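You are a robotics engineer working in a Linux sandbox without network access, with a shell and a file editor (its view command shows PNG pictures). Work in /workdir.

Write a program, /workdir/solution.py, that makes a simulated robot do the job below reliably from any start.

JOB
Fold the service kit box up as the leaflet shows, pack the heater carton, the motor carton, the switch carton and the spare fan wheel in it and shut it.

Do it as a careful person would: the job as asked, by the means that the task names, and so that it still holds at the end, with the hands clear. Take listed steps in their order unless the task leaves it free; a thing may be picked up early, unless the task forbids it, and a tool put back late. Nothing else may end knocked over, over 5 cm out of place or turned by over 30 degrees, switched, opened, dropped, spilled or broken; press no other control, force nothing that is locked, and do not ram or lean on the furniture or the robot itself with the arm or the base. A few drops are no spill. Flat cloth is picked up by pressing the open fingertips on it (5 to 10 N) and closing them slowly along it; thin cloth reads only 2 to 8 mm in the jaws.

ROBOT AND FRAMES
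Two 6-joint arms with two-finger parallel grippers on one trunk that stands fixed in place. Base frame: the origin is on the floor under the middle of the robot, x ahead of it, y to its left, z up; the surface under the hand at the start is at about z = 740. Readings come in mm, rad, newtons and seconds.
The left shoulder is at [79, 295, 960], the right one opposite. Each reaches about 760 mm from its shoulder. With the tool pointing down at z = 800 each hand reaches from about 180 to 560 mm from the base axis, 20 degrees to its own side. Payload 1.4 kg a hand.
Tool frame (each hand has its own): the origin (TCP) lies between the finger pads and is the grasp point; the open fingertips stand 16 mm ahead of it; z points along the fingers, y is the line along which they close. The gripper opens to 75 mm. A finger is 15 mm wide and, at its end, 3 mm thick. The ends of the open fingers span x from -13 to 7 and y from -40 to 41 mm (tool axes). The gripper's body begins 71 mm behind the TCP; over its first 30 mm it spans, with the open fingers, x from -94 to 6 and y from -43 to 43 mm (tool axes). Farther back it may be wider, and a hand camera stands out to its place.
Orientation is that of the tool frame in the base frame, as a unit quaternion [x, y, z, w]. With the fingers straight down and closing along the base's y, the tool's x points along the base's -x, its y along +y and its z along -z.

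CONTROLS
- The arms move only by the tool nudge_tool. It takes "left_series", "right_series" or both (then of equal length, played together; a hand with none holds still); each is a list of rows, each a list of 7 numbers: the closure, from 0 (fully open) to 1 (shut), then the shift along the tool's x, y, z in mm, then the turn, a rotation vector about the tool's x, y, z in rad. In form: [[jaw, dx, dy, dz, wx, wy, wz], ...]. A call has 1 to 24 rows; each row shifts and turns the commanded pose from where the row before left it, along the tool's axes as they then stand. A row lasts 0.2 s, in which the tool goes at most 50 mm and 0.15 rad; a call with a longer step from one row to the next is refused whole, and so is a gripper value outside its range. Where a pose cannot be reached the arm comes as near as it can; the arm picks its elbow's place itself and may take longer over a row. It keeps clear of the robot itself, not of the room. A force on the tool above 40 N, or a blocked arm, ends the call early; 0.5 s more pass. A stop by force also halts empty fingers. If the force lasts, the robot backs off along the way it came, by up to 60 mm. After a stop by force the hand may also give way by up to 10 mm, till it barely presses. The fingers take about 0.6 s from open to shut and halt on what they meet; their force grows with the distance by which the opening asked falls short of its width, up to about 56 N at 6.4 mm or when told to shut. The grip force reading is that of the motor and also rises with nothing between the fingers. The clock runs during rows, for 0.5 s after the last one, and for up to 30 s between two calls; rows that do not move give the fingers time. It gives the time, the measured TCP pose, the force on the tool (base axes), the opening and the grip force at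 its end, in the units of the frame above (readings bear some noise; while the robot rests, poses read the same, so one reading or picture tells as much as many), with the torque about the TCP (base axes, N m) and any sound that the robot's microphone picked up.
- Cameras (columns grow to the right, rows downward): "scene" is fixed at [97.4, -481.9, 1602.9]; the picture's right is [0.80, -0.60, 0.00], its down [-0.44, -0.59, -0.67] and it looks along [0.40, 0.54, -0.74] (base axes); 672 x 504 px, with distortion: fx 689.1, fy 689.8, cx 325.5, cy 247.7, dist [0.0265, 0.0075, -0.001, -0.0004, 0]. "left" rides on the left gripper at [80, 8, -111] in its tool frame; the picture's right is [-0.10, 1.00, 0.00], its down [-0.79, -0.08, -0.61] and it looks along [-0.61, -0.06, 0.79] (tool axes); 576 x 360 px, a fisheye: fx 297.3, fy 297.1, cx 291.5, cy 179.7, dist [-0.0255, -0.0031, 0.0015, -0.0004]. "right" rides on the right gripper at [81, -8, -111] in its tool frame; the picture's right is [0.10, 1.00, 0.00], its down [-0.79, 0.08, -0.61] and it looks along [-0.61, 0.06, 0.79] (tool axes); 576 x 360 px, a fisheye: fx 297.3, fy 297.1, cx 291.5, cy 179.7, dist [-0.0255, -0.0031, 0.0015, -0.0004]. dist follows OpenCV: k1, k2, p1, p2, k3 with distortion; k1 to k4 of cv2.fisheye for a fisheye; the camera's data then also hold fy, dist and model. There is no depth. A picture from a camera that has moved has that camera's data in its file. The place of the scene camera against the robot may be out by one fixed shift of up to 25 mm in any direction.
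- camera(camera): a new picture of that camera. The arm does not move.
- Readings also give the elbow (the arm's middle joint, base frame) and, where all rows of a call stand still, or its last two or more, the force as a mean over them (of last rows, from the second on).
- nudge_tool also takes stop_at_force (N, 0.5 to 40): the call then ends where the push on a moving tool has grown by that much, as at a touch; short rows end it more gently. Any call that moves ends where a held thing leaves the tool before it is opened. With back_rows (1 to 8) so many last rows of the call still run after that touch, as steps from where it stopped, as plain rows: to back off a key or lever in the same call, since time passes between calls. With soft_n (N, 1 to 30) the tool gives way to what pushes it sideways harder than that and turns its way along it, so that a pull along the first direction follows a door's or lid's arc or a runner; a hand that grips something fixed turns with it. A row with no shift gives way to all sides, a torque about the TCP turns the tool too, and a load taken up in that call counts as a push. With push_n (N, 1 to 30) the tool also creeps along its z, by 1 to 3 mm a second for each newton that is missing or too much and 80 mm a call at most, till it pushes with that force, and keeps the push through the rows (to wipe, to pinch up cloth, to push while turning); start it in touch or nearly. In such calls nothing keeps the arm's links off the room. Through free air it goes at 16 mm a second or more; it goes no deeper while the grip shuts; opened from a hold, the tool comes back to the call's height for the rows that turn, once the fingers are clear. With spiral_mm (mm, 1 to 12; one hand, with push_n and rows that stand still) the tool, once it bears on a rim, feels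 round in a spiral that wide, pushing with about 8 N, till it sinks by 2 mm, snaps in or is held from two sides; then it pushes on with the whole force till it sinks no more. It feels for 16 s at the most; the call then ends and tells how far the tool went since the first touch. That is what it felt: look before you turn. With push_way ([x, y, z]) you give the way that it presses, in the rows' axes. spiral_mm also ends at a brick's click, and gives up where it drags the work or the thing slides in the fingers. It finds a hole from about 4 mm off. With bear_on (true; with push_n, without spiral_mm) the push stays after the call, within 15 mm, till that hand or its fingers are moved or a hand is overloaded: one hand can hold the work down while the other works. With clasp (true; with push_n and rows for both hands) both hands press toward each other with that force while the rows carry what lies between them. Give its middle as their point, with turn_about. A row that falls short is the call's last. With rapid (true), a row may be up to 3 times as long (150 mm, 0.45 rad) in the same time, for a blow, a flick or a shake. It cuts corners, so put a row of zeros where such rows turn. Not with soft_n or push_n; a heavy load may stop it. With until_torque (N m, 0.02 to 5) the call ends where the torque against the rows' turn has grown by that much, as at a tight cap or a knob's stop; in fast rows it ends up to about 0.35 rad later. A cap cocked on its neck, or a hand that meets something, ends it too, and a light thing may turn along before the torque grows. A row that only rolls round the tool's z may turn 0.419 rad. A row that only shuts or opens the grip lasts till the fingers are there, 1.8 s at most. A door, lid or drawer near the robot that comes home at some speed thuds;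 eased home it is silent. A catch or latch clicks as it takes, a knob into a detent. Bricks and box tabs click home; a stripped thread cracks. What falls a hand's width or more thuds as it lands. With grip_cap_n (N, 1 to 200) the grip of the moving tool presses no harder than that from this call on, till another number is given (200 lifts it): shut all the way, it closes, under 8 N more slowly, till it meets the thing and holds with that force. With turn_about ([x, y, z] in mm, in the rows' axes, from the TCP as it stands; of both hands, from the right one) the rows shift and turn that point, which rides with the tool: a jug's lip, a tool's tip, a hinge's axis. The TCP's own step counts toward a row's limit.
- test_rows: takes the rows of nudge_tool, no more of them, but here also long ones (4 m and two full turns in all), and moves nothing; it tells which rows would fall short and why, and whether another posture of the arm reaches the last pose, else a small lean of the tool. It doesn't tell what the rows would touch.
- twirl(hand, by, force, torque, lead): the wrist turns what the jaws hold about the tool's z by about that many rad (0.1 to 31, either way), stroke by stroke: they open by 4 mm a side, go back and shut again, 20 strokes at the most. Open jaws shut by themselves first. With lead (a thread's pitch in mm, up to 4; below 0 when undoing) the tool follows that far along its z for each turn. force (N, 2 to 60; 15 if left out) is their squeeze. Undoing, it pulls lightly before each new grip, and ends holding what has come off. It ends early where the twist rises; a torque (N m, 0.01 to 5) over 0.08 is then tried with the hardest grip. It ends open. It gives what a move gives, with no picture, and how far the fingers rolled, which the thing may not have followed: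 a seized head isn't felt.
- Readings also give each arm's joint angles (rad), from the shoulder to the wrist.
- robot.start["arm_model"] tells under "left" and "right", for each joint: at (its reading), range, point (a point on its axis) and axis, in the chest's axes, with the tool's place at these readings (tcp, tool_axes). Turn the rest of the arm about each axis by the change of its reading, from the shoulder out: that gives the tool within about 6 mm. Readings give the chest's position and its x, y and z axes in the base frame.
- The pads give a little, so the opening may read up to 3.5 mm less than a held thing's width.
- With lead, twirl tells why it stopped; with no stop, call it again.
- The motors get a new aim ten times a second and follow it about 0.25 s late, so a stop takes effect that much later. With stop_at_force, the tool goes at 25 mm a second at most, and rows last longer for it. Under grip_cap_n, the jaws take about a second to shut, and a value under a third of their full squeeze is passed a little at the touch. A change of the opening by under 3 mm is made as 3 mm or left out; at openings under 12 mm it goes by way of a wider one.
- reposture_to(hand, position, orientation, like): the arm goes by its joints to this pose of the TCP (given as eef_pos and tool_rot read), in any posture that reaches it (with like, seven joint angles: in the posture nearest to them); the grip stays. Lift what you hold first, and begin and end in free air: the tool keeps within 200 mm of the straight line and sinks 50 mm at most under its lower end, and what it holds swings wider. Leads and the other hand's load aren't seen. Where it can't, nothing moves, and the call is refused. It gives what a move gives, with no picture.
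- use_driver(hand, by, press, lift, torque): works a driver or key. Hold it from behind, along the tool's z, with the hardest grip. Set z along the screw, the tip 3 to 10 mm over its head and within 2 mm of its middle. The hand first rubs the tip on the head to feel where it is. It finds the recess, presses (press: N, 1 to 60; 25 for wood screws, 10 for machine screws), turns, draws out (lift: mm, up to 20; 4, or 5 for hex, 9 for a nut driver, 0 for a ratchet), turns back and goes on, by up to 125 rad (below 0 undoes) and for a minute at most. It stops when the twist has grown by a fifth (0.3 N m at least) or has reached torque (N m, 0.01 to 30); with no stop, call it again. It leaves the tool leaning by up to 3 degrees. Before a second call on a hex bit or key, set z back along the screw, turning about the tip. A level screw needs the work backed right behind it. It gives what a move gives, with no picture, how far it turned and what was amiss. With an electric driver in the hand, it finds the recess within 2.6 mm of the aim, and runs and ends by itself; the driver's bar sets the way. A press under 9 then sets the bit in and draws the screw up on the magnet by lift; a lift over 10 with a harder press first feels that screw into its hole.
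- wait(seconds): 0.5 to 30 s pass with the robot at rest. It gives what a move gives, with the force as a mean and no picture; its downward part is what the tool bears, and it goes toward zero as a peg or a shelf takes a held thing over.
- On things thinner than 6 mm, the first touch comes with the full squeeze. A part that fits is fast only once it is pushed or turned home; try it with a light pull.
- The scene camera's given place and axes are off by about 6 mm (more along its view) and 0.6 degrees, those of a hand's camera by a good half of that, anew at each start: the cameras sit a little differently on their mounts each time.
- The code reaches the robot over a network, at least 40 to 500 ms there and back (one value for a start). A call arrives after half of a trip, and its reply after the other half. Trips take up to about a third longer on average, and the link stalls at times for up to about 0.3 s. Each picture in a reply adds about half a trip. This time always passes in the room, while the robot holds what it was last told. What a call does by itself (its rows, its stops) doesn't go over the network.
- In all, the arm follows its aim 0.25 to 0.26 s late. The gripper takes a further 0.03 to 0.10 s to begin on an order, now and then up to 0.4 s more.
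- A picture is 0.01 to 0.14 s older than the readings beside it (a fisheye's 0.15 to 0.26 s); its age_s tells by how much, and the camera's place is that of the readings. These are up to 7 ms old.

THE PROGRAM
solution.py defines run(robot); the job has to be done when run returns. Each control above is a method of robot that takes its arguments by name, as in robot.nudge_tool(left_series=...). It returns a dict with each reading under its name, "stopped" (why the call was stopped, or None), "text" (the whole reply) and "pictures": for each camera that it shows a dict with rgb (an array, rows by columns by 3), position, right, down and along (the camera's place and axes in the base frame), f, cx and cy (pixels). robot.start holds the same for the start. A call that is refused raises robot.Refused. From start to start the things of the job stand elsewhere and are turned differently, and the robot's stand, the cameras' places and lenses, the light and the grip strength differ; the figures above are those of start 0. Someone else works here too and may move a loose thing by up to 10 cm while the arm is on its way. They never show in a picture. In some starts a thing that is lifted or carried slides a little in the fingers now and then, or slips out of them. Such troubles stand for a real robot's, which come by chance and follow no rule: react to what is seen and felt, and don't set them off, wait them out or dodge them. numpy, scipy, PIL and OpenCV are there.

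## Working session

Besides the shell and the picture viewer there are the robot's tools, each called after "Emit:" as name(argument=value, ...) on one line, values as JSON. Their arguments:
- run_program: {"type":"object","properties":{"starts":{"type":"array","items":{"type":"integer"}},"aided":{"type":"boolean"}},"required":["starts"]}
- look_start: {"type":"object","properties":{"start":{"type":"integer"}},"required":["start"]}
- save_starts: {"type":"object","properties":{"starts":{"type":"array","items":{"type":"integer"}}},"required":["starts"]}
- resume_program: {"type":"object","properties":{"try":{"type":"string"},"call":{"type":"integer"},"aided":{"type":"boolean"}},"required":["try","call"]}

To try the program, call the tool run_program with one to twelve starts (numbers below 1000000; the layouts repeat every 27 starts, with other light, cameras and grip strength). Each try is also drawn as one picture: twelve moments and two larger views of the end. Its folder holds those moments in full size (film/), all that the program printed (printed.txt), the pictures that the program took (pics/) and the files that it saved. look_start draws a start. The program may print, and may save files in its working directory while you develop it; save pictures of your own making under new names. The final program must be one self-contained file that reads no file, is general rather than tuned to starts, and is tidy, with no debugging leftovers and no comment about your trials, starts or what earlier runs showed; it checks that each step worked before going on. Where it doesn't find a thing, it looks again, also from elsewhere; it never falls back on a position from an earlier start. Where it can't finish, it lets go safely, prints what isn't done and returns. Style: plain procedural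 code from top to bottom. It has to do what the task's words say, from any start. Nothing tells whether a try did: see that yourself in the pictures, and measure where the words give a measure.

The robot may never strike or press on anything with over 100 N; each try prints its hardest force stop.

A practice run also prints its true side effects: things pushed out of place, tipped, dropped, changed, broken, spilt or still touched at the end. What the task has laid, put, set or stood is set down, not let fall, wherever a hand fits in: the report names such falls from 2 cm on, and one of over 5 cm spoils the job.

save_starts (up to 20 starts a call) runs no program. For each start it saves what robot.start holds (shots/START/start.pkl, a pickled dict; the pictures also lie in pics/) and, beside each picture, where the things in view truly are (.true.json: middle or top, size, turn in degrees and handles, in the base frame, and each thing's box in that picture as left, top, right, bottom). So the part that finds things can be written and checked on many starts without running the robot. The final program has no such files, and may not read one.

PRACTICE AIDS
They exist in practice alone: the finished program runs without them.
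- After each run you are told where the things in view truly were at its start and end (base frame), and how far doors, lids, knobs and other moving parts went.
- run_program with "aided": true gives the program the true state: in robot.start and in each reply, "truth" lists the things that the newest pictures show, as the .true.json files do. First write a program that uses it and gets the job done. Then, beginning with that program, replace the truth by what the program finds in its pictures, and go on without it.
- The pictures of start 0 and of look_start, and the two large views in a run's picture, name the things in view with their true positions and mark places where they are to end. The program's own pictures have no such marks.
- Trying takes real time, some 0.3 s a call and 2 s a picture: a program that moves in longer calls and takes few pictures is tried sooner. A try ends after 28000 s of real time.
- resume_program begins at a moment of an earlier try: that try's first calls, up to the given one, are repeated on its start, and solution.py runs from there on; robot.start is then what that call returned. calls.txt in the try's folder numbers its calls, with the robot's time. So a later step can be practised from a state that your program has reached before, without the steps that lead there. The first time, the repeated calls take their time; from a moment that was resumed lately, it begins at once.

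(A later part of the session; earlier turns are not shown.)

```bash
cd /workdir; cat dev/box.py dev/lib.py
```

```text
import numpy as np, cv2
from scipy.spatial.transform import Rotation as Ro
TH=3.0
def mirror(half): return half+[(-x,y) for x,y in half[::-1]]
# name: (parent, hinge point, hinge axis, outline in the flat blank)
PANELS={'floor':(None,None,None,mirror([(86.5,-69),(86.5,69)])),
 'front':('floor',(0,-69),(-1,0),mirror([(86.5,-118),(86.5,-69)])),
 'top':('front',(0,-118),(-1,0),mirror([(82.5,-125),(82.5,-118)])),
 'inner':('top',(0,-125),(-1,0),mirror([(30,-170),(31.5,-173),(62.5,-173),(64,-170),(80,-170),(82,-125)])),
 'back':('floor',(0,69),(1,0),mirror([(85.5,69),(85.5,118)])),
 'lid':('back',(0,118),(1,0),mirror([(82,118),(82,246)])),
 'flap':('lid',(0,246),(1,0),mirror([(77,246),(65.5,286)]))}
for s,n in ((1,'R'),(-1,'L')):
    m=lambda pts:[(s*x,y) for x,y in pts][::s]
    PANELS['side'+n]=('floor',(s*86.5,0),(0,-s),m([(86.5,-65.5),(135,-65.5),(135,65.5),(86.5,65.5)]))
    PANELS['fear'+n]=('side'+n,(0,-65.5),(-1,0),m([(88.5,-124),(123,-124),(133.5,-103),(133.5,-65.5),(88.5,-65.5)]))
    PANELS['bear'+n]=('side'+n,(0,65.5),(1,0),m([(88.5,65.5),(133.5,65.5),(133.5,101),(123,121),(88.5,121)]))
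    PANELS['wing'+n]=('lid',(s*82,0),(0,-s),m([(82,124),(91,127),(101,135),(112,150),(122,169),(122,224),(82,239)]))
SLOTS=[[(s*x,y) for x,y in [(29,-62.5),(29,-58),(65,-58),(65,-62.5)]][::s] for s in (1,-1)]
import json, os
from scipy.optimize import least_squares
class S: pass
HANDS=('left','right'); UP=np.array([0,0,1.]); EX=np.array([1.,0,0]); EY=np.array([0,1.,0]); TABLE=740.
def log(*a): print(*a,file=S.log); S.log.flush()
def keep(r):
    if r.get('truth') is not None: S.truth={t['name'].replace('service kit box ',''):t for t in r['truth']}
def read(h): return np.array(S.r[h+'_eef_pos'],float),Ro.from_quat(S.r[h+'_tool_rot']).as_matrix()
def true_of(h,q,cal):
    p,R=fk(h,q+cal[:6])[:2]; return p+cal[6:],R
def now(h): return true_of(h,ik(h,*read(h))[0],S.cal[h])
def joints(h,p,R): return ik(h,p-S.cal[h][6:],R)[0]-S.cal[h][:6]
def opening(h): return S.r[h+'_opening']
def short(n): return ''.join(w[0] for w in n.split())+(n[-2] if n.endswith('wall') else '')
def status(tag):
    b=S.truth.get('service kit box',{})
    ang=' '.join(f"{short(n)}={t['now']:.0f}" for n,t in S.truth.items() if 'now' in t and abs(t['now'])>0.6 and abs(t['now']-S.shown.get(n,0))>.6)
    S.shown.update({n:t['now'] for n,t in S.truth.items() if 'now' in t and abs(t['now']-S.shown.get(n,0))>.6})
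    o,B=S.box
    hs=' '.join(f"{h[0]}:{np.round(B.T@(now(h)[0]+16*now(h)[1][:,2]-o)).astype(int).tolist()} e{np.round(B.T@(now(h)[0]-S.want[h][0])).astype(int).tolist()} F{np.round(B.T@S.r[h+'_force']).astype(int).tolist()} o{opening(h):.0f} g{S.r[h+'_finger_force']:.0f}" for h in S.show).replace(', ',',')
    bx=f"{' '.join(str(int(x)) for x in b.get('centre',[]))} y{b.get('yaw',0):.0f} t{b.get('tilt')}"
    ex=[l for l in S.r['text'].split('\n') if not l.startswith(('time_s','left_','right_','chest','left joints allow','right joints allow','stopped in row','stops so far'))]
    log(f"#{S.n} {tag} {hs} | {bx if bx!=S.bx else ''} {ang}"+(f" STOP {S.r['stopped'][:160]}" if S.r['stopped'] else '')+''.join('\n      >> '+l for l in ex)); S.bx=bx
def call(name,**kw):
    r=getattr(S.robot,name)(**kw); S.n+=1; keep(r)
    if name not in('camera','test_rows'): S.r=r
    return r
def way(p,R,w=None,F=None,at=None): return (np.array(p,float),R,w,F,at)
def inbox(p,R,w=None,F=None,at=None):
    o,B=S.box; return way(o+B@p,B@R,w,None if F is None else B@F,None if at is None else o+B@at)
def command(h,t):
    p,R,w,F,at=t; q=joints(h,p,R)
    if F is not None:
        at=p+16*R[:,2] if at is None else at
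        q=q+jac(h,q+S.cal[h][:6],at-S.cal[h][6:]).T@np.r_[F[:3],F[3:] if len(F)>3 else (0,0,0)]/KP
    return fk(h,q)[:2]
def move(tag='',step=25,turn=0.12,again=2,**kw):
    ways={h:kw.pop(h) for h in HANDS if h in kw}
    ways={h:([w] if isinstance(w,tuple) else w) for h,w in ways.items()}
    m=max(len(w) for w in ways.values()); rows={h:[] for h in ways}; poses={h:[] for h in ways}
    cur={h:(*S.cmd[h],S.jaw[h]) for h in ways}
    for i in range(m):
        seg={}; n=1
        for h,w in ways.items():
            t=w[min(i,len(w)-1)]; p,R,j=cur[h]; S.want[h]=t
            t=(*command(h,t),j if t[2] is None else float(np.clip(1-t[2]/75,0,1)))
            v=Ro.from_matrix(R.T@t[1]).as_rotvec(); seg[h]=(t,v)
            n=max(n,int(np.ceil(np.linalg.norm(t[0]-p)/step-1e-6)),int(np.ceil(np.linalg.norm(v)/turn-1e-6)))
        for h,(t,v) in seg.items():
            p,R,j=cur[h]; Rk=R
            for k in range(1,n+1):
                rows[h].append([float(x) for x in (np.clip(j+(t[2]-j)*k/n,0,1),*(Rk.T@(t[0]-p)/n),*(v/n))]); Rk=R@Ro.from_rotvec(v*k/n).as_matrix()
                poses[h].append((p+(t[0]-p)*k/n,Rk))
            cur[h]=t
    for h in ways:
        mg=min(margin(h,*q) for q in poses[h])
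        if mg<0.02: log('   MARGIN',tag,h,round(mg,2),np.round(ik(h,*min(poses[h],key=lambda q:margin(h,*q)))[0],2))
    N=len(next(iter(rows.values())))
    for a in range(0,N,24):
        r=call('nudge_tool',**{h+'_series':rows[h][a:a+24] for h in ways},**kw)
        for h in ways:
            e=min(a+24,N)-1; S.cmd[h]=poses[h][e]; S.jaw[h]=rows[h][e][0]
        if r['stopped'] or 'out of reach' in r['text']:
            status(tag)
            if not again or not r['stopped']: dump(); raise RuntimeError('stopped')
            for h in HANDS: S.cmd[h]=read(h)
            S.dirty=set(HANDS)
            return move(tag+'+',step,turn,again-1,**{h:[S.want[h]]*2 for h in HANDS},**kw)
    status(tag)
def resync(h):
    if h in S.dirty:
        S.dirty.discard(h); p,R=S.cmd[h]; call('reposture_to',hand=h,position=p.tolist(),orientation=Ro.from_matrix(R).as_quat().tolist()); status('resync')
def swing(tag,step=40,**ways):
    out={}
    for h in ways: resync(h)
    for h,t in ways.items():
        q0=joints(h,*S.want[h][:2]); q1=joints(h,*t[:2]); out[h]=[way(*true_of(h,q0+(q1-q0)*k/6,S.cal[h]),t[2]) for k in range(1,7)]
    move(tag,step=step,turn=.145,**out)
def wait(s=0.5,tag='wait'): call('wait',seconds=s); status(tag)
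def pic(c): return call('camera',camera=c)['pictures'][c]
KEEP=('cal','mount','cmd','jaw','want','box','ang','n','shown','F','K','items','dirty','tipped')
def dump(name=None):
    pickle.dump({k:getattr(S,k,None) for k in KEEP},open(f'state_{name or S.n}.pkl','wb')); log('   DUMP',name,S.n)
def begin(robot,state=None):
    S.robot=robot; S.r=robot.start; S.log=open('log.txt','w'); S.n=0; S.truth={}; S.show=HANDS; S.shown={}; S.dirty=set(); S.tipped=False; S.bx=''; keep(S.r)
    if state:
        for k,v in pickle.loads(state).items(): setattr(S,k,v)
        S.dirty=S.dirty or set()
        return
    S.cal={h:np.zeros(9) for h in HANDS}; S.cmd={h:read(h) for h in HANDS}; S.jaw={h:0. for h in HANDS}; S.want={h:way(*read(h)) for h in HANDS}; S.mount={}; S.ang={}
    for h in HANDS:
        R,p,q=calibrate(h,robot.start['pictures'][h]); S.mount[h]=(R,p); log(h,np.round(p-MOUNT[h][1],1),round(q,2))
    b=S.truth['service kit box']; S.box=(np.array([*b['centre'][:2],TABLE]),rot(UP,b['yaw']))
def look(h,skip=(),ranges=(25,12,6,3,3)):
    c=pic(h); o,B=S.box; Rm,pm=S.mount[h]; p,R=now(h)
    Rc,pc,good,r=flatfit(c,B.T@R@Rm,B.T@(p+R@pm-o),outline(skip=skip),ranges)
    Rb=Rc@Rm.T; pb=pc-Rb@pm; B=R@Rb.T; S.box=(p-B@pb,B); w=opening(h)/2
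    log('   look',h[0],good.sum(),round(np.median(abs(r[good])),2),'tips',*[np.round(pb+Rb@[0,s*w,16],1).tolist() for s in (1,-1)],'box',np.round(S.box[0],1),np.round(np.degrees(B[:2,2]),1),round(np.degrees(np.arctan2(B[1,0],B[0,0])),1))
    return pb,Rb
def home(h,w=75): return way([300,330*SIDE[h],930],frame(-UP,-EX),w)
def pointing(h,p,lean,side=0,roll=0):
    rad=unit([p[0]-60,p[1]-300*SIDE[h],0]); return frame(-UP+rad*np.tan(np.radians(lean))+np.cross(UP,rad)*np.tan(np.radians(side)),rot(UP,roll)@-rad)
def calibrate_arms():
    seen=[]; o0,B0=S.box
    swing('home',left=home('left'),right=home('right'))
    for h in HANDS:
        S.show=(h,); mid=o0+B0@[0,55,0]
        for lean,side,roll,z in ((10,0,0,150),(30,25,-60,100),(5,-25,60,100),(35,-10,20,70)):
            p=mid+[0,50*SIDE[h],z]; R=pointing(h,p,lean,side*SIDE[h],roll*SIDE[h])
            while margin(h,p,R)<.15: p=p-unit([p[0]-60,p[1]-300*SIDE[h],0])*10
            swing('cal',**{h:way(p,R)}); seen.append((h,ik(h,*read(h))[0],*look(h)))
        swing('home',**{h:home(h)})
    def res(x):
        o=o0+[x[0],x[1],0]; B=Ro.from_rotvec(UP*x[2]).as_matrix()@B0; r=[x[3:]/np.tile([.02,.02,.02,.05,.05,.05,12,12,5],2)]
        for h,q,pb,Rb in seen:
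            p,R=true_of(h,q,x[3:].reshape(2,9)[HANDS.index(h)]); r+=[(o+B@pb-p)/1.,Ro.from_matrix(B@Rb@R.T).as_rotvec()/.005]
        for h,cal in zip(HANDS,x[3:].reshape(2,9)):
            p,R=home(h)[:2]; r.append((true_of(h,ik(h,p,R)[0],cal)[0]-p)/5)
        return np.concatenate(r)
    s=least_squares(res,np.zeros(21),x_scale='jac'); x=s.x
    S.cal=dict(zip(HANDS,x[3:].reshape(2,9))); S.box=(o0+[x[0],x[1],0],Ro.from_rotvec(UP*x[2]).as_matrix()@B0)
    for h in HANDS: S.want[h]=way(*true_of(h,ik(h,*S.cmd[h])[0],S.cal[h])); log(h,np.round(np.degrees(S.cal[h][:6]),1),np.round(S.cal[h][6:],1))
    log('cal rms',round(np.sqrt(np.mean(s.fun[18:]**2)),2),np.round(x[:3],2))
def tip(p,R,w=None,F=None): return way(np.asarray(p,float)-16*R[:,2],R,w,F)
def tip_now(h): p,R=now(h); return p+16*R[:,2]
def drag(o1,yaw1):
    o,B=S.box; yaw0=np.degrees(np.arctan2(B[1,0],B[0,0])); d=(yaw1-yaw0+180)%360-180
    spots={S.F:np.array([0,-45,3.]),S.K:np.array([0,165,3.])}; S.show=HANDS
    def spot(h,t,z=0):
        p=o+(o1-o)*t+rot(UP,yaw0+d*t+1e-9)@spots[h]; p[2]=TABLE+3+z; return p
    at=lambda h,p,P=0,shift=0:tip(p+shift,pointing(h,p,25),0,-UP*P)
    swing('over',**{h:at(h,spot(h,0,70)) for h in HANDS}); move('down',**{h:at(h,spot(h,0,14)) for h in HANDS})
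    move('press',step=4,**{h:[at(h,spot(h,0,0)),at(h,spot(h,0,0),5)] for h in HANDS})
    for h in HANDS: spots[h]=rot(UP,-yaw0+1e-9)@(tip_now(h)-o)
    n=int(max(np.linalg.norm(o1-o),abs(d)*2)/20)+1
    move('drag',step=8,**{h:[at(h,spot(h,k/n),5) for k in range(1,n+1)] for h in HANDS}); shift={h:np.zeros(3) for h in HANDS}
    for i in range(4):
        e={h:(spot(h,1)-tip_now(h))*[1,1,0] for h in HANDS}
        if max(map(np.linalg.norm,e.values()))<4: break
        for h in HANDS: shift[h]+=e[h]
        move('more',step=6,**{h:at(h,spot(h,1),5,shift[h]) for h in HANDS})
    move('lift',step=8,**{h:[at(h,tip_now(h),5),at(h,tip_now(h)),at(h,tip_now(h)+UP*15)] for h in HANDS})
    move('up',**{h:at(h,tip_now(h)+UP*70) for h in HANDS})
    S.box=(o1,rot(UP,yaw1))
def hinge(name):
    _,pt,ax,poly=PANELS[name]; ax=np.array([*ax,0.]); out=np.cross(UP,ax)
    return np.array([*pt,1.5]),ax,out,max(np.array([[*q,0] for q in poly])@out)-np.array([*pt,0])@out-3*(name=="inner")
```

```bash
cd /workdir; cat dev/geo.py dev/kin.py
```

```text
from scipy.spatial import cKDTree
def poses(ang):
    T={'floor':(np.eye(3),np.zeros(3))}
    for n,(par,pt,ax,_) in PANELS.items():
        if par:
            R=rot([*ax,0],ang.get(n,0)); c=np.array([*pt,1.5]); T[n]=(T[par][0]@R,T[par][1]+T[par][0]@(c-R@c))
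    if S.tipped:
        R,t=T['back']; T={n:(R.T@a,R.T@(b-t)) for n,(a,b) in T.items()}
    return T
def hand_shape():
    P=[]
    for s in (1,-1):
        for z,t,x0 in [(16,3,-7),(8,4.5,-13),(0,6,-18),(-10,7.5,-25),(-20,12,-31),(-30,16,-38),(-40,20,-46),(-50,24,-56),(-64,24,-70)]:
            for x in np.linspace(x0,5,max(2,int((5-x0)/14)+1)): P+=[(x,0,z,s),(x,s*t*(1 if x>-10 else .7),z,s)]
    P+=[(x,y,z,0) for x in np.linspace(-94,6,6) for y in np.linspace(-46,46,6) for z in (-71,-101)]
    P+=[(-44+36*np.cos(a),36*np.sin(a),z,0) for z in (-120,-145,-170,-195) for a in np.arange(0,6.28,.63)]
    P+=[(x,0,-125,0) for x in (10,30,50)]+[(88+20*i,26*j,-121+20*k,0) for i in(-1,0,1) for j in(-1,0,1) for k in(-1,0,1)]
    return np.array(P,float)
HAND=hand_shape()
def hand_points(t):
    p,R,w=t[:3]; return p+(HAND[:,:3]+np.outer(HAND[:,3],[0,w/2,0]))@R.T
def arm_points(h,t):
    J=ik(h,*t[:2])[2]; ring=np.r_[np.eye(3),-np.eye(3)]*38
    return np.vstack([hand_points(t)]+[a+(b-a)*k+ring for a,b,n in ((J[1],J[2],8),(J[2],J[3],3)) for k in np.linspace(0,1,n)])
def polydist(q,poly):
    a=np.array(poly,float); b=np.roll(a,-1,0); d=b-a
    t=np.clip(((q[:,None]-a)*d).sum(2)/(d*d).sum(1),0,1); e=np.linalg.norm(q[:,None]-a-t[...,None]*d,axis=2).min(1)
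    cr=((a[:,1]>q[:,None,1])!=(b[:,1]>q[:,None,1]))&(q[:,None,0]<a[:,0]+(q[:,None,1]-a[:,1])*d[:,0]/np.where(d[:,1]==0,1,d[:,1]))
    return np.where(cr.sum(1)%2==1,0,e)
def card_gap(P,ang,skip=()):
    o,B=S.box; P=(P-o)@B; gap=99
    for n,(Rn,tn) in poses(ang).items():
        q=(P-tn)@Rn; q=q[abs(q[:,2])<30]
        if n not in skip and len(q): gap=min(gap,np.hypot(polydist(q[:,:2],PANELS[n][3]),q[:,2]-1.5).min()-1.5)
    return gap
def reach(h,t):
    m=9
    for p,R in [t[:2]]+([command(h,t)] if t[3] is not None else []):
        q,res,J=ik(h,p,R); m=min(m,np.min(q-LO),np.min(HI-q),res/100,(min(J[2][0],J[3][0])-165)/200)
    m=min(m,(120-np.linalg.norm(p-t[0]))/100,(.36-Ro.from_matrix(R@t[1].T).magnitude())*3)
    return min(m,(hand_points(t)[HAND[:,2]<-45,2].min()-TABLE)/100)
def ranked(options,least=0.):
    """options: (hand, ways, penalty, data); best first, as (score, hand, ways, data)"""
    out=[(min(.3,min(reach(h,t) for t in ways)),pen,h,ways,d) for h,ways,pen,d in options]
    return sorted([(m-pen,h,ways,d) for m,pen,h,ways,d in out if m>least],key=lambda o:-o[0])
def swept(h,ways):
    return np.vstack([arm_points(h,t) for t in ways]+[arm_points(h,(*command(h,t),t[2])) for t in ways if t[3] is not None])
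def pair(work,holds):
    """the best working option with the best holding option that keeps clear of it"""
    best=(-9,None,None); pts={}
    for w in work[:40]:
        if w[0]<=best[0]: break
        tree=cKDTree(swept(w[1],w[2]))
        for i,k in enumerate(holds):
            if min(w[0],k[0])+.2*(w[0]+k[0])-.12<=best[0]: break
            if k[1]==w[1]: continue
            if i not in pts: pts[i]=swept(k[1],k[2])
            gap=tree.query(pts[i],distance_upper_bound=70)[0].min(); s=min(w[0],k[0],(gap-28)/100)+.2*(w[0]+k[0])-.12
            if s>best[0]: best=(s,w,k,gap)
    log('   pair',round(best[0],2),round(best[1][0],2),best[1][1],np.round((S.box[1].T@best[1][2][0][1])[:,[0,2]].T,1).tolist(),round(best[2][0],2),best[2][3],np.round(best[3]))
    return best[1:3]
import numpy as np
from scipy.spatial.transform import Rotation as Ro
SIDE={'left':1,'right':-1}
LO=np.array([-2.58,-1.536,0.035,-1.536,-1.536,-2.059]); HI=np.array([2.58,2.059,3.054,1.536,1.536,2.059])
def unit(v):
    v=np.asarray(v,float); return v/np.linalg.norm(v)
def ik(hand,p,R):
    """joint angles (left-arm signs), reach reserve, and joint places"""
    base=np.array([60.,300.*SIDE[hand],960.])
    w=p-166.2*R[:,2]-44.4*R[:,0]-base
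    yaw=np.arctan2(w[1],w[0]); e=np.array([np.cos(yaw),np.sin(yaw),0]); a=np.array([-e[1],e[0],0]); up=np.array([0,0,1.])
    z=R[:,2]; j5=np.arcsin(np.clip(z@a,-1,1)); s=np.arctan2(z@e,z[2])%(2*np.pi)
    d=np.sin(s)*e+np.cos(s)*up
    x0=np.cross(a,d)
    j6=np.arctan2(R[:,0]@np.cross(z,x0),R[:,0]@x0)
    k=w-74*d-20*e; r,h=k@e,k[2]; L=np.hypot(r,h)
    c=np.clip((L*L-264**2-252.3**2)/(2*264*252.3),-1,1); b=np.arccos(c)
    j2=np.arctan2(r,h)-np.arctan2(252.3*np.sin(b),264+252.3*c); j3=b+0.2402
    q=np.array([-yaw,j2,j3,s-j2-j3,j5,-j6])
    sh=base+20*e
    return q,516.3-L,[sh,sh+264*(np.sin(j2)*e+np.cos(j2)*up),base+w-74*d,base+w]
def margin(hand,p,R):
    q,res,_=ik(hand,p,R)
    return min(np.min(q-LO),np.min(HI-q),res/100)
def frame(z,x):
    z=unit(z); x=np.asarray(x,float); x=unit(x-z*(x@z)); return np.array([x,np.cross(z,x),z]).T
def rot(axis,deg): return Ro.from_rotvec(unit(axis)*np.radians(deg)).as_matrix()
def fk(hand,q):
    """tool pose, and the axes and points of the joints"""
    base=np.array([60.,300.*SIDE[hand],960.]); up=np.array([0,0,1.])
    e=np.array([np.cos(q[0]),-np.sin(q[0]),0]); a=np.array([-e[1],e[0],0])
    dr=lambda t:np.sin(t)*e+np.cos(t)*up
    p2=base+20*e; p3=p2+264*dr(q[1]); p4=p3+252.3*dr(q[1]+q[2]-0.2402); d=dr(q[1]+q[2]+q[3]); w=p4+74*d
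    x0=np.cross(a,d); z=d*np.cos(q[4])+a*np.sin(q[4]); x=x0*np.cos(q[5])-np.cross(z,x0)*np.sin(q[5])
    R=np.array([x,np.cross(z,x),z]).T
    return w+166.2*z+44.4*x,R,np.array([-up,a,a,a,-x0,-z]),np.array([base,p2,p3,p4,w,w])
def jac(hand,q,p):
    _,_,ax,pt=fk(hand,q); return np.vstack([np.cross(ax,(p-pt)/1000).T,ax.T])
```

```bash
cd /workdir; cat dev/ops.py
```

```text
import itertools
TRUE={'sideR':'right side','sideL':'left side','flap':'lid flap','wingR':'right lid wing','wingL':'left lid wing','fearR':'right front ear','fearL':'left front ear','bearR':'right back ear','bearL':'left back ear','front':'front wall','top':'wall top','inner':'inner wall','back':'back wall','lid':'lid'}
def tang(n): return S.truth[TRUE[n]]['now']
def btip(p,R,w=None,F=None): return inbox(np.asarray(p,float)-16*R[:,2],R,w,F)
def scoop_pose(name,at,R0,a,tilt,w,P=0,dz=0,wc=None,share=0):
    c,ax,out,L=hinge(name); A=np.array([*at,3.+dz+6*abs(R0[2,0])])-out*a; T=rot(ax,tilt); R=T@R0
    return inbox(A+T@out*w/2-16*R[:,2],R,w if wc is None else wc,P*unit(-UP+.45*R[:,2]*(tilt>10)),A+T@out*w*share)
def push_pose(name,at,R0,phi,lam,s,Fr=0,Ft=0,off=(0,0),w=30):
    """the outer finger's tip `s` past the panel's edge"""
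    c,ax,out,L=hinge(name); T=rot(ax,phi); Q=rot(ax,-lam); R=Q@R0
    p=np.array([*at,1.5])+T@(out*L-UP*1.5)-s*rot(ax,max(phi,90-lam))@out+out*off[0]+UP*off[1]
    return inbox(p-Q@out*w/2-16*R[:,2],R,w,-T@out*Fr+T@UP*Ft,p)
def upright(name,lean,flip):
    c,ax,out,L=hinge(name); return rot(out,lean)@frame(-UP,flip*ax)
def truebox():
    b=S.truth['service kit box']; S.box=(np.array([b['centre'][0]+2,b['centre'][1]+.8,TABLE]),rot(UP,b['yaw']))
    if S.tipped:
        t=S.truth['lid']; B=rot(UP,np.degrees(np.arctan2(t['axis'][1],t['axis'][0]))); S.box=(np.array([t['pivot'][0]+2,t['pivot'][1]+.8,TABLE])-B@[0,118,0],B)
    S.ang.update({n:tang(n) for n in TRUE if TRUE[n] in S.truth})
def go_home(h):
    if np.linalg.norm(S.want[h][0]-home(h)[0])>15: swing('home',**{h:home(h)})
def other(h): return HANDS[h=='left']
def press_pose(h,at,shape,P=0,dz=0,F=0):
    o,B=S.box; p=o+B@at; R=pointing(h,p,*shape); return tip(p+UP*(dz+4*np.hypot(*R[:2,2])),R,0,P*unit(-UP+.2*R[:,2])+F if P else None)
def holds(h,spots,P=20,skip=('floor',)):
    """spots: (place, penalty)"""
    opts=ranked([(h,[press_pose(h,np.array(at),(l,s,r),P),press_pose(h,np.array(at),(l,s,r),dz=70)],pen+(l+abs(s))/900,(np.array(at),(l,s,r),P)) for at,pen in spots for l in (10,25,40) for s in (-40,-20,0,20,40) for r in (0,-55,55,-105,105)])
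    return [o for o in opts if card_gap(hand_points(o[2][0]),S.ang,skip)>8]
def hold(h,at,shape,P=20):
    swing('over',**{h:press_pose(h,at,shape,dz=75)}); move('near',**{h:press_pose(h,at,shape,dz=12)})
    move('hold',step=5,**{h:[press_pose(h,at,shape),press_pose(h,at,shape,P)]})
def retract(h,dz=70,w=None):
    p,R=S.want[h][:2]; move('up',step=15,**{h:[way(p,R,w),way(p+UP*dz,R)]})
def scoops(name,spots,hands=HANDS):
    L=hinge(name)[3]; opts=[]
    for h,at,l,f,top in itertools.product(hands,spots,range(-30,31,6),(1,-1),(48,42,36)):
        ways=[scoop_pose(name,at,upright(name,l,f),*x) for x in ((10,-3,L+17,0,60),(0,-3,L,20),(0,top,L,16))]
        opts.append((h,ways,abs(l)/400+(48-top)/120,(at,l,f,top)))
    return [o for o in ranked(opts)[:60] if min(card_gap(hand_points(t)[HAND[:,2]<-25],S.ang,(name,)) for t in o[2])>6]
def tilt_now(h,name):
    c,ax,out,L=hinge(name); y=S.box[1].T@now(h)[1][:,1]; y*=np.sign(y@out); return np.degrees(np.arctan2(y[2],y@out))
def ratchet(h,name,at,lean,flip,top,goal=55):
    c,ax,out,L=hinge(name); R0=upright(name,lean,flip); P=lambda *x,**k:scoop_pose(name,at,R0,*x,**k); S.show=(h,)
    swing('over',**{h:P(10,0,L+17,0,70)})
    for k in range(8):
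        f=S.ang.get(name,0); w=L*np.cos(np.radians(f+3))+3*np.sin(np.radians(f)); t=top
        if f>goal: break
        log('  stroke',round(f),round(t))
        move('down',step=5,**{h:[P(8,-3,w+17,0,8),P(8,-3,w+17),P(8,-3,w+17,20,share=.35)]})
        if f<10:
            wc=L-6; move('close',step=2,grip_cap_n=200,**{h:[P(8-k*2,-3,L+8-k*2,20,wc=L+9-k*3,share=.35) for k in range(5)]})
        else:
            wc=0; move('close',step=4,grip_cap_n=15,**{h:[P(2,-3,w+2,19,wc=0,share=.2)]*6}); w=opening(h)
        move('tilt',step=4,turn=.045,**{h:[P(0,6,w,20,wc=wc),P(0,t*.55,w,19,wc=wc),P(0,t,w,16,wc=wc)]}); pic(h); status(''); w=opening(h)
        e=min(L+17,w+45)
        move('ease',step=8,turn=.07,**{h:[P(0,t-20,w,8,wc=wc),P(0,t-20,w,2,wc=w+4),P(5,t-22,e,0,6),P(8,0,e,0,14)]}); pic(h); truebox(); status('')
    retract(h,65)
def fork_pose(name,at,R0,phi,r,t,w,F=0,psi=0,wc=None,centred=False,dz=0):
    """the outer finger's tip on the panel's outer face at radius r"""
    c,ax,out,L=hinge(name); Q=rot(ax,phi); T=rot(ax,t); R=T@R0
    b=np.array([*at,1.5])+Q@(out*r-UP*1.5*(not centred))+T@UP*6*abs(R0[2,0])+UP*dz
    return inbox(b-T@out*w/2*(not centred)-16*R[:,2],R,w if wc is None else wc,rot(ax,-psi)@-UP*F,b)
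def landing(name,far):
    L=hinge(name)[3]; r=L-14; f=np.radians(far); d=np.array([L+12+r*np.cos(f)+1.5*np.sin(f),r*np.sin(f)-1.5*np.cos(f)-1.5])
    return r,np.degrees(np.arctan2(d[1],d[0])),np.hypot(*d)
def forks(name,spots,far,hands=HANDS):
    opts=[]; r,t,w=landing(name,far)
    for h,at,l,f in itertools.product(hands,spots,range(-30,31,6),(1,-1)):
        P=lambda *x,**k:fork_pose(name,at,upright(name,l,f),*x,**k)
        opts.append((h,[P(75,r,-8,40,centred=True,dz=40),P(75,r,-8,40,3,centred=True),P(130,r,40,3,13,18),P(far,r,t,w,20,5)],abs(l)/300,(at,l,f)))
    return [o for o in ranked(opts)[:60] if min(card_gap(hand_points(t)[HAND[:,2]<-25],S.ang,(name,)) for t in o[2])>6]
def overfold(h,name,at,lean,flip,far):
    R0=upright(name,lean,flip); P=lambda *x,**k:fork_pose(name,at,R0,*x,**k); S.show=(h,); L=hinge(name)[3]
    f=S.ang[name]; r,t,w=landing(name,far); t0=max(f-90,-8)
    swing('over',**{h:P(f,r+4,t0,40,centred=True,dz=45)})
    move('down',step=12,**{h:P(f,r+4,t0,40,centred=True,dz=-7)})
    move('pinch',step=4,grip_cap_n=200,**{h:[P(f,r,t0,20,centred=True),P(f,r,t0,8,centred=True),P(90+t0,r,t0,0,centred=True),P(90+t0,r,t0,0,4,centred=True)]})
    move('tilt',step=5,turn=.06,**{h:[P(90+x,r,x,3,p,psi,wc=0) for x,p,psi in ((10,6,0),(22,9,5),(33,12,12),(40,13,18))]}); pic(h); status('')
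    move('lay',step=4,turn=.05,**{h:[P(130+(far-130)*k,r,40+(t-40)*k,3+(w-3)*k,13+7*k,18-13*k) for k in (.25,.5,.75,1,1)]}); pic(h); status('')
    Q=lambda *x:scoop_pose(name,at,R0,L+12,*x)
    move('ease',step=6,turn=.07,**{h:[Q(t,w+8,20),Q(t,w+20,18),Q(12,62,14),Q(5,75,10),Q(5,75,0),Q(0,75,0,L+25)]}); pic(h); truebox(); status('')
def finger_points():
    Z=np.arange(16,-50,-2.); zs=[-50,-40,-30,-20,-10,0,8,16]
    T=np.interp(Z,zs,[24,20,16,11.5,7.5,5.6,4.2,2.8]); X=np.interp(Z,zs,[-54,-45,-38,-31,-25,-19,-13,-5])
    return np.array([(x,s*t*k,z-16) for z,t,x0 in zip(Z,T,X) for x,k in ((5,1),(x0/2,1),(x0,.7)) for s in (1,-1)])
FINGER=finger_points()
def torque(name,deg):
    poly=np.array(PANELS[name][3]); ax=np.array(PANELS[name][2]); length=np.ptp(poly@ax)
    return .0023*length*np.radians(min(deg,.35*deg+10.4))
def push_way(name,ang,q,R,Fn=0,gap=0,Fx=0,shape=FINGER):
    """shut fingertips against the outer face of a panel at the blank's point q"""
    Rn,tn=poses(ang)[name]; P=np.array([*q,0.])+shape@R.T@Rn
    on=polydist(P[:,:2],PANELS[name][3])<.5; P=P[on]; i=P[:,2].argmax(); off=P[i,2]
    at=tn+Rn@(P[i]-UP*off); c=tn+Rn@np.array([*q,-off-gap])
    return inbox(c-16*R[:,2],R,0,Rn[:,2]*Fn+Fx,at)
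def lifted(t,dz): return way(t[0]+UP*dz,t[1],t[2])
def ear_ways(name,R,far):
    s=1 if name[-1]=='R' else -1; side='side'+name[-1]; q=(s*106.5,(65.5+42)*(1 if name[0]=='b' else -1)); f=S.ang.get(name,0); sg=S.ang[side]
    A=lambda th:{**S.ang,name:th,side:sg+np.interp(th,[0,30,90,150],[0,6,0,-6])}
    first=push_way(name,{**S.ang},q,R,gap=10)
    arc=[push_way(name,A(th),q,R,torque(name,th)/.042) for th in np.linspace(f,far,int((far-f)/15)+2)]
    back=[push_way(name,A(th),q,R,0,g) for th,g in ((far-25,0),(far-50,2),(80,8))]
    return [lifted(first,75),first],arc,back+[lifted(back[-1],70)]
SHAPES=[(l,s,r) for l in (0,12,24) for s in (-15,0,15) for r in (0,-50,50,-100,100)]
def shaped(h,q,shape): o,B=S.box; return B.T@pointing(h,o+B@q,*shape)
def ear_options(name,h,far):
    c=np.array([86.5*(1 if name[-1]=='R' else -1),65.5*(1 if name[0]=='b' else -1),0]); opts=[]
    for shape in SHAPES:
        R=shaped(h,c,shape); a,b,d=ear_ways(name,R,far)
        opts.append((h,[a[0],b[0],b[len(b)//2],b[-1]],(shape[0]+abs(shape[1]))/200+.15*(1-R[:,0]@[-np.sign(c[0])*.2,-np.sign(c[1]),0]),R))
    return ranked(opts)
def settle(h,t,tol=2.5,n=3):
    shift=np.zeros(3)
    for i in range(n):
        e=t[0]-now(h)[0]
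        if np.linalg.norm(e)<tol: break
        shift+=e; move('settle',step=5,**{h:way(t[0]+shift,*t[1:])})
def trace(tag,h,ways,per=1,gain=.8,pics=(),**kw):
    shift=np.zeros(3)
    for i in range(0,len(ways),per):
        part=ways[i:i+per]; move(tag,**{h:[way(t[0]+shift,*t[1:]) for t in part]},**kw)
        e=part[-1][0]-now(h)[0]; shift=shift+gain*e; shift*=min(1,30/np.linalg.norm(shift))
        log('        | err',np.round(-S.box[1].T@e).astype(int).tolist(),'shift',np.round(S.box[1].T@shift).astype(int).tolist())
        if pics: pic(h); status('')
    return shift
def fold_ear(h,name,R,far):
    a,b,d=ear_ways(name,R,far); S.show=HANDS
    swing('over',**{h:a[0]}); move('down',step=15,**{h:a[1]}); S.show=(h,)
    k=len(b)*6//10; move('arc',step=8,**{h:b[:k]}); pic(h); status('')
    move("arc",step=8,**{h:b[k:]}); pic(h); status('')
    move('back',step=15,**{h:d}); pic(h); truebox(); status('')

def fold_ways(name,at,R,far):
    c,ax,out,L=hinge(name); r=L-18; q=(np.array([*at,0])+out*r)[:2]; f=S.ang[name]; A=lambda th:{**S.ang,name:th}
    first=push_way(name,A(f),q,R,gap=12)
    arc=[push_way(name,A(th),q,R,torque(name,th)/np.interp(th,[90,115],[L,r])*850*min(1,(th-f)/(th-.65*(th-16)))) for th in np.linspace(f,far,int((far-f)/12)+2)]
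    rest=.65*(far-16); back=[push_way(name,A(far+(rest-far)*k),q,R,torque(name,far)/r*1000*max(0,.8-k),g) for k,g in ((.33,0),(.66,2),(1,10))]
    return [lifted(first,70),first],arc,back+[lifted(back[-1],60)]
def fold_options(name,spots,far,hands=HANDS):
    opts=[]; out=hinge(name)[2]
    for h,at,shape in itertools.product(hands,spots,SHAPES):
        R=shaped(h,np.array([*at,0]),shape); a,b,d=fold_ways(name,at,R,far)
        opts.append((h,[a[0],b[0],b[len(b)//2],b[-1]],(shape[0]+abs(shape[1]))/200+.1*(1+R[:,0]@out),(at,R)))
    return ranked(opts)
def fold(h,name,at,R,far):
    a,b,d=fold_ways(name,at,R,far); S.show=HANDS
    swing('over',**{h:a[0]}); move('down',step=15,**{h:a[1]}); S.show=(h,)
    trace('arc',h,b+b[-1:],per=2 if len(b)%2 else 2,step=8,pics=True)
    move('back',step=12,**{h:d}); pic(h); truebox(); status('')
def roll_ways(R0,x):
    ax=-EX; out=-EY; ways=[]; f=S.ang['inner']+S.ang['top']
    for t1,t2,t3,rho,tilt,w in ((0,0,f,34,45,0),(15,7,f+16,29,45,0),(35,10,50,24,45,0),(55,11,52,22,45,0),(73,11,54,22,45,14),(84,12,60,24,38,46),(86,12,74,31,26,-5),(87,12,86,37,14,-3)):
        ang={**S.ang,'front':t1,'top':t2,'inner':t3}; T=rot(ax,-tilt); R=T@R0
        shape=FINGER*[1,1,1] if w>=0 else np.c_[FINGER[:,0],np.where(FINGER[:,1]*(R0[:,1]@out)>0,0,FINGER[:,1]),FINGER[:,2]]
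        t=push_way('inner',ang,(x,-125-rho),R,min(torque('front',t1)/(rho+7+49*np.cos(np.radians(t2+t3)))*1000 if t2+t3<80 else 99,torque('inner',t3)*.45/rho*1000),shape=shape); o,B=S.box
        a=B.T@(t[0]-o)+16*R[:,2]; F=B.T@t[3]
        if w<0: w=(a[1]+70.5-w)/np.cos(np.radians(tilt)); F[1]=max(F[1],0)+2
        ways.append(inbox(a+T@out*w/2-16*R[:,2],R,w,F,a))
    first=way(ways[0][0]+S.box[1]@[0,-18,0],*ways[0][1:3])
    return [lifted(first,60),first],ways
def roll_options(hands=HANDS,xs=(0,)):
    opts=[]
    for h,l,f,x in itertools.product(hands,range(-24,25,8),(1,-1),xs):
        R0=upright('inner',l,f); a,b=roll_ways(R0,x); opts.append((h,[a[1],b[3],b[6],b[-1]],abs(l)/200+abs(x)/1000,(R0,x)))
    return ranked(opts)
def roll(h,R0,x):
    a,b=roll_ways(R0,x); S.show=HANDS
    swing('over',**{h:a[0]}); move('down',step=8,**{h:a[1]}); S.show=(h,)
    trace('roll',h,b,step=6,turn=.08,grip_cap_n=200,pics=True,gain=.7)
def straddle(R0,x,t2,beta,rho,F,gap=1,tilt=0,wc=None):
    b=np.radians(beta); T=rot(-EX,-tilt); R=T@R0
    a=np.array([x,-69+7*np.sin(np.radians(t2))+rho*np.cos(b)+1.5*np.sin(b),50.5+7*np.cos(np.radians(t2))-rho*np.sin(b)+1.5*np.cos(b)])
    w=(a[1]+70.5+gap)/np.cos(np.radians(tilt))
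    return inbox(a-T@EY*w/2-16*R[:,2],R,w if wc is None else wc,-UP*F,a)
def nudge_side(h,name):
    s=1 if name[-1]=='R' else -1; opts=[]; q=(s*(86.5+32),-35)
    for shape in SHAPES:
        R=shaped(h,np.array([*q,0]),shape); P=lambda th,*x:push_way(name,{**S.ang,name:th},q,R,*x)
        first=P(S.ang[name],0,12); opts.append((h,[lifted(first,70),first,P(92,3),P(78,0,12),lifted(P(78,0,12),70)],(shape[0]+abs(shape[1]))/200,0))
    return ranked(opts)
def nudge(h,w):
    swing('over',**{h:w[0]}); move('nudge',step=10,**{h:w[1:3]+w[2:3]}); pic(h); status(''); move('back',step=15,**{h:w[3:]}); pic(h); truebox(); status('')
def heel(x,sx,lam,z,w,F=0):
    R=rot(EY,-sx*lam+1e-9)@frame(-UP,EX*sx); a=np.array([x,-65.,z]); c=a+R@[-90,0,-87]
    return inbox(a-16*R[:,2],R,w,-UP*F,c)
def carry(h,o1,yaw1):
    o,B=S.box; p,R=now(h); d=(yaw1-np.degrees(np.arctan2(B[1,0],B[0,0]))+180)%360-180; o1=np.array([*o1,TABLE])
    at=lambda k,dz:way(o+(o1-o)*k+rot(UP,d*k+1e-9)@(p-o)+UP*dz,rot(UP,d*k+1e-9)@R,0)
    move('carry',step=12,**{h:[at(k,2) for k in np.linspace(0,1,5)]+[at(1,0)]*2})
def lid_holds():
    return sorted(sum([holds(h,[((x,y,3),0.02*(y<118)) for x in (-55,0,55) for y in ((135,165,200) if S.tipped else (30,95,135,200))],skip=('floor','lid','back')) for h in HANDS],[]),key=lambda o:-o[0])

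def box_pose(): o,B=S.box; return np.array([o[0],o[1],np.degrees(np.arctan2(B[1,0],B[0,0]))%360])
def placed(pose): return np.array([pose[0],pose[1],TABLE]),rot(UP,pose[2]+1e-9)
def tip_way(pose,x,R0,a,w,P=0,back=0):
    o,B=placed(pose); c=np.array([x,69,1.5]); T=rot(-EX,a+1e-9); R=B@T@R0
    return way(o+B@(c+T@[0,-134.5,24])-(16+back)*R[:,2],R,w,-UP*P,o+B@c)
def tip_options(h,stations):
    opts=[]
    for x,l,f in itertools.product((-55,0,55),range(-40,41,8),(1,-1)):
        R0=upright('inner',l,f); ways=[tip_way(stations[0][0],x,R0,stations[0][1],30,0,60)]+[tip_way(p,x,R0,a,9,8) for p,a in stations]
        if card_gap(hand_points(tip_way(stations[0][0],x,R0,stations[0][1],30)),S.ang,('front','top','inner','fearR','fearL'))>8: opts.append((h,ways,abs(l)/1000,(x,R0)))
    return ranked(opts,-.1)
def tip_tray(h,stations):
    o=tip_options(h,stations)[0]; x,R0=o[3]; log('tip',round(o[0],2),x); P=lambda st,*a:tip_way(st[0],x,R0,st[1],*a); S.show=(h,); first=stations[0]; last=stations[-1]
    swing('over',**{h:P(first,36,0,60)}); move('down',step=12,**{h:P(first,36)}); move('grip',**{h:[P(first,0)]*3})
    for (p0,a0),(p1,a1) in zip(stations,stations[1:]):
        move('tip',step=12,turn=.09,**{h:[P((p0+(p1-p0)*k,a0+(a1-a0)*k),0,8*min(1,(a0+(a1-a0)*k)/30)) for k in np.linspace(0,1,5)[1:]]}); pic(h); status('')
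    move('free',step=12,**{h:[P(last,0),P(last,20),P(last,36)]}); move('out',step=12,**{h:P(last,36,0,60)}); pic(h); status('')
def twist_way(name,at,R0,th,w,P=0,r=18,back=0):
    c,ax,out,L=hinge(name); c=np.array([*at,1.5]); T=rot(ax,th-90+1e-9); R=T@R0
    return inbox(c+T@UP*r-(16+back)*R[:,2],R,w,-UP*P,c)
def twist_options(name,spots,far,hands=HANDS):
    opts=[]
    for h,at,l,f in itertools.product(hands,spots,range(-24,25,8),(1,-1)):
        P=lambda *a,**k:twist_way(name,at,upright(name,l,f),*a,**k)
        opts.append((h,[P(80,40,back=60),P(80,40),P(120,3,4),P(far,3,4)],abs(l)/200,(at,upright(name,l,f))))
    return [o for o in ranked(opts,-.1) if min(card_gap(hand_points(t),S.ang,(name,'lid','back','flap')) for t in o[2])>4]
def twist(h,name,at,R0,far):
    P=lambda *a,**k:twist_way(name,at,R0,*a,**k); S.show=(h,); f=S.ang[name]
    swing('over',**{h:P(f+8,40,back=60)}); move('down',step=12,**{h:P(f+8,40)}); move('grip',**{h:[P(f+8,0)]*3})
    for th in (120,140,far): move('twist',step=12,turn=.09,**{h:[P(th-15,0,5),P(th,0,5)]}); pic(h); status('')
    move('back',step=12,turn=.1,**{h:[P(130,0,4),P(100,0,2),P(100,30),P(100,30)]}); move('out',step=12,**{h:P(100,30,back=60)}); pic(h); truebox(); status('')
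def shove_ways(name,at,R,far):
    c,ax,out,L=hinge(name); r=L-13; q=(np.array([*at,0])+out*r)[:2]; f=S.ang[name]; A=lambda th:{**S.ang,name:th}
    first=push_way(name,A(f),q,R,gap=12)
    arc=[push_way(name,A(th),q,R,torque(name,th)/r*850*min(1,(th-f)/(th-.65*(th-16)))) for th in np.linspace(f,far,int((far-f)/12)+2)]
    rest=.65*(far-16); back=[push_way(name,A(far+(rest-far)*k),q,R,torque(name,far)/r*850*max(0,.8-k),g) for k,g in ((.33,0),(.66,2),(1,10))]
    return [lifted(first,70),first],arc,back+[lifted(back[-1],60)]
def shove_options(name,spots,far,hands=HANDS):
    opts=[]; c,ax,out,L=hinge(name)
    for h,at,t,l,r in itertools.product(hands,spots,(48,40),(-20,0,20),(-120,-90,-60,-30,0,30,60,90,120,150,180,-150)):
        R=rot(ax,-t)@rot(out,l+1e-9)@rot(UP,r+1e-9)@frame(-UP,ax); a,b,d=shove_ways(name,at,R,far)
        opts.append((h,[a[0],a[1],b[len(b)//2],b[-1]],(48-t)/200+abs(l)/300,(at,R)))
    return [o for o in ranked(opts)[:80] if min(card_gap(hand_points(t),S.ang,(name,'lid')) for t in o[2])>6 and min(hand_points(t)[HAND[:,2]<-45,2].min() for t in o[2])>TABLE+10]
def shove(h,name,at,R,far):
    a,b,d=shove_ways(name,at,R,far); S.show=HANDS
    swing('over',**{h:a[0]}); move('down',step=15,**{h:a[1]}); S.show=(h,)
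    trace('arc',h,b+b[-1:],per=2,step=8,pics=True,gain=.6)
    move('back',step=12,**{h:d}); pic(h); truebox(); status('')
```

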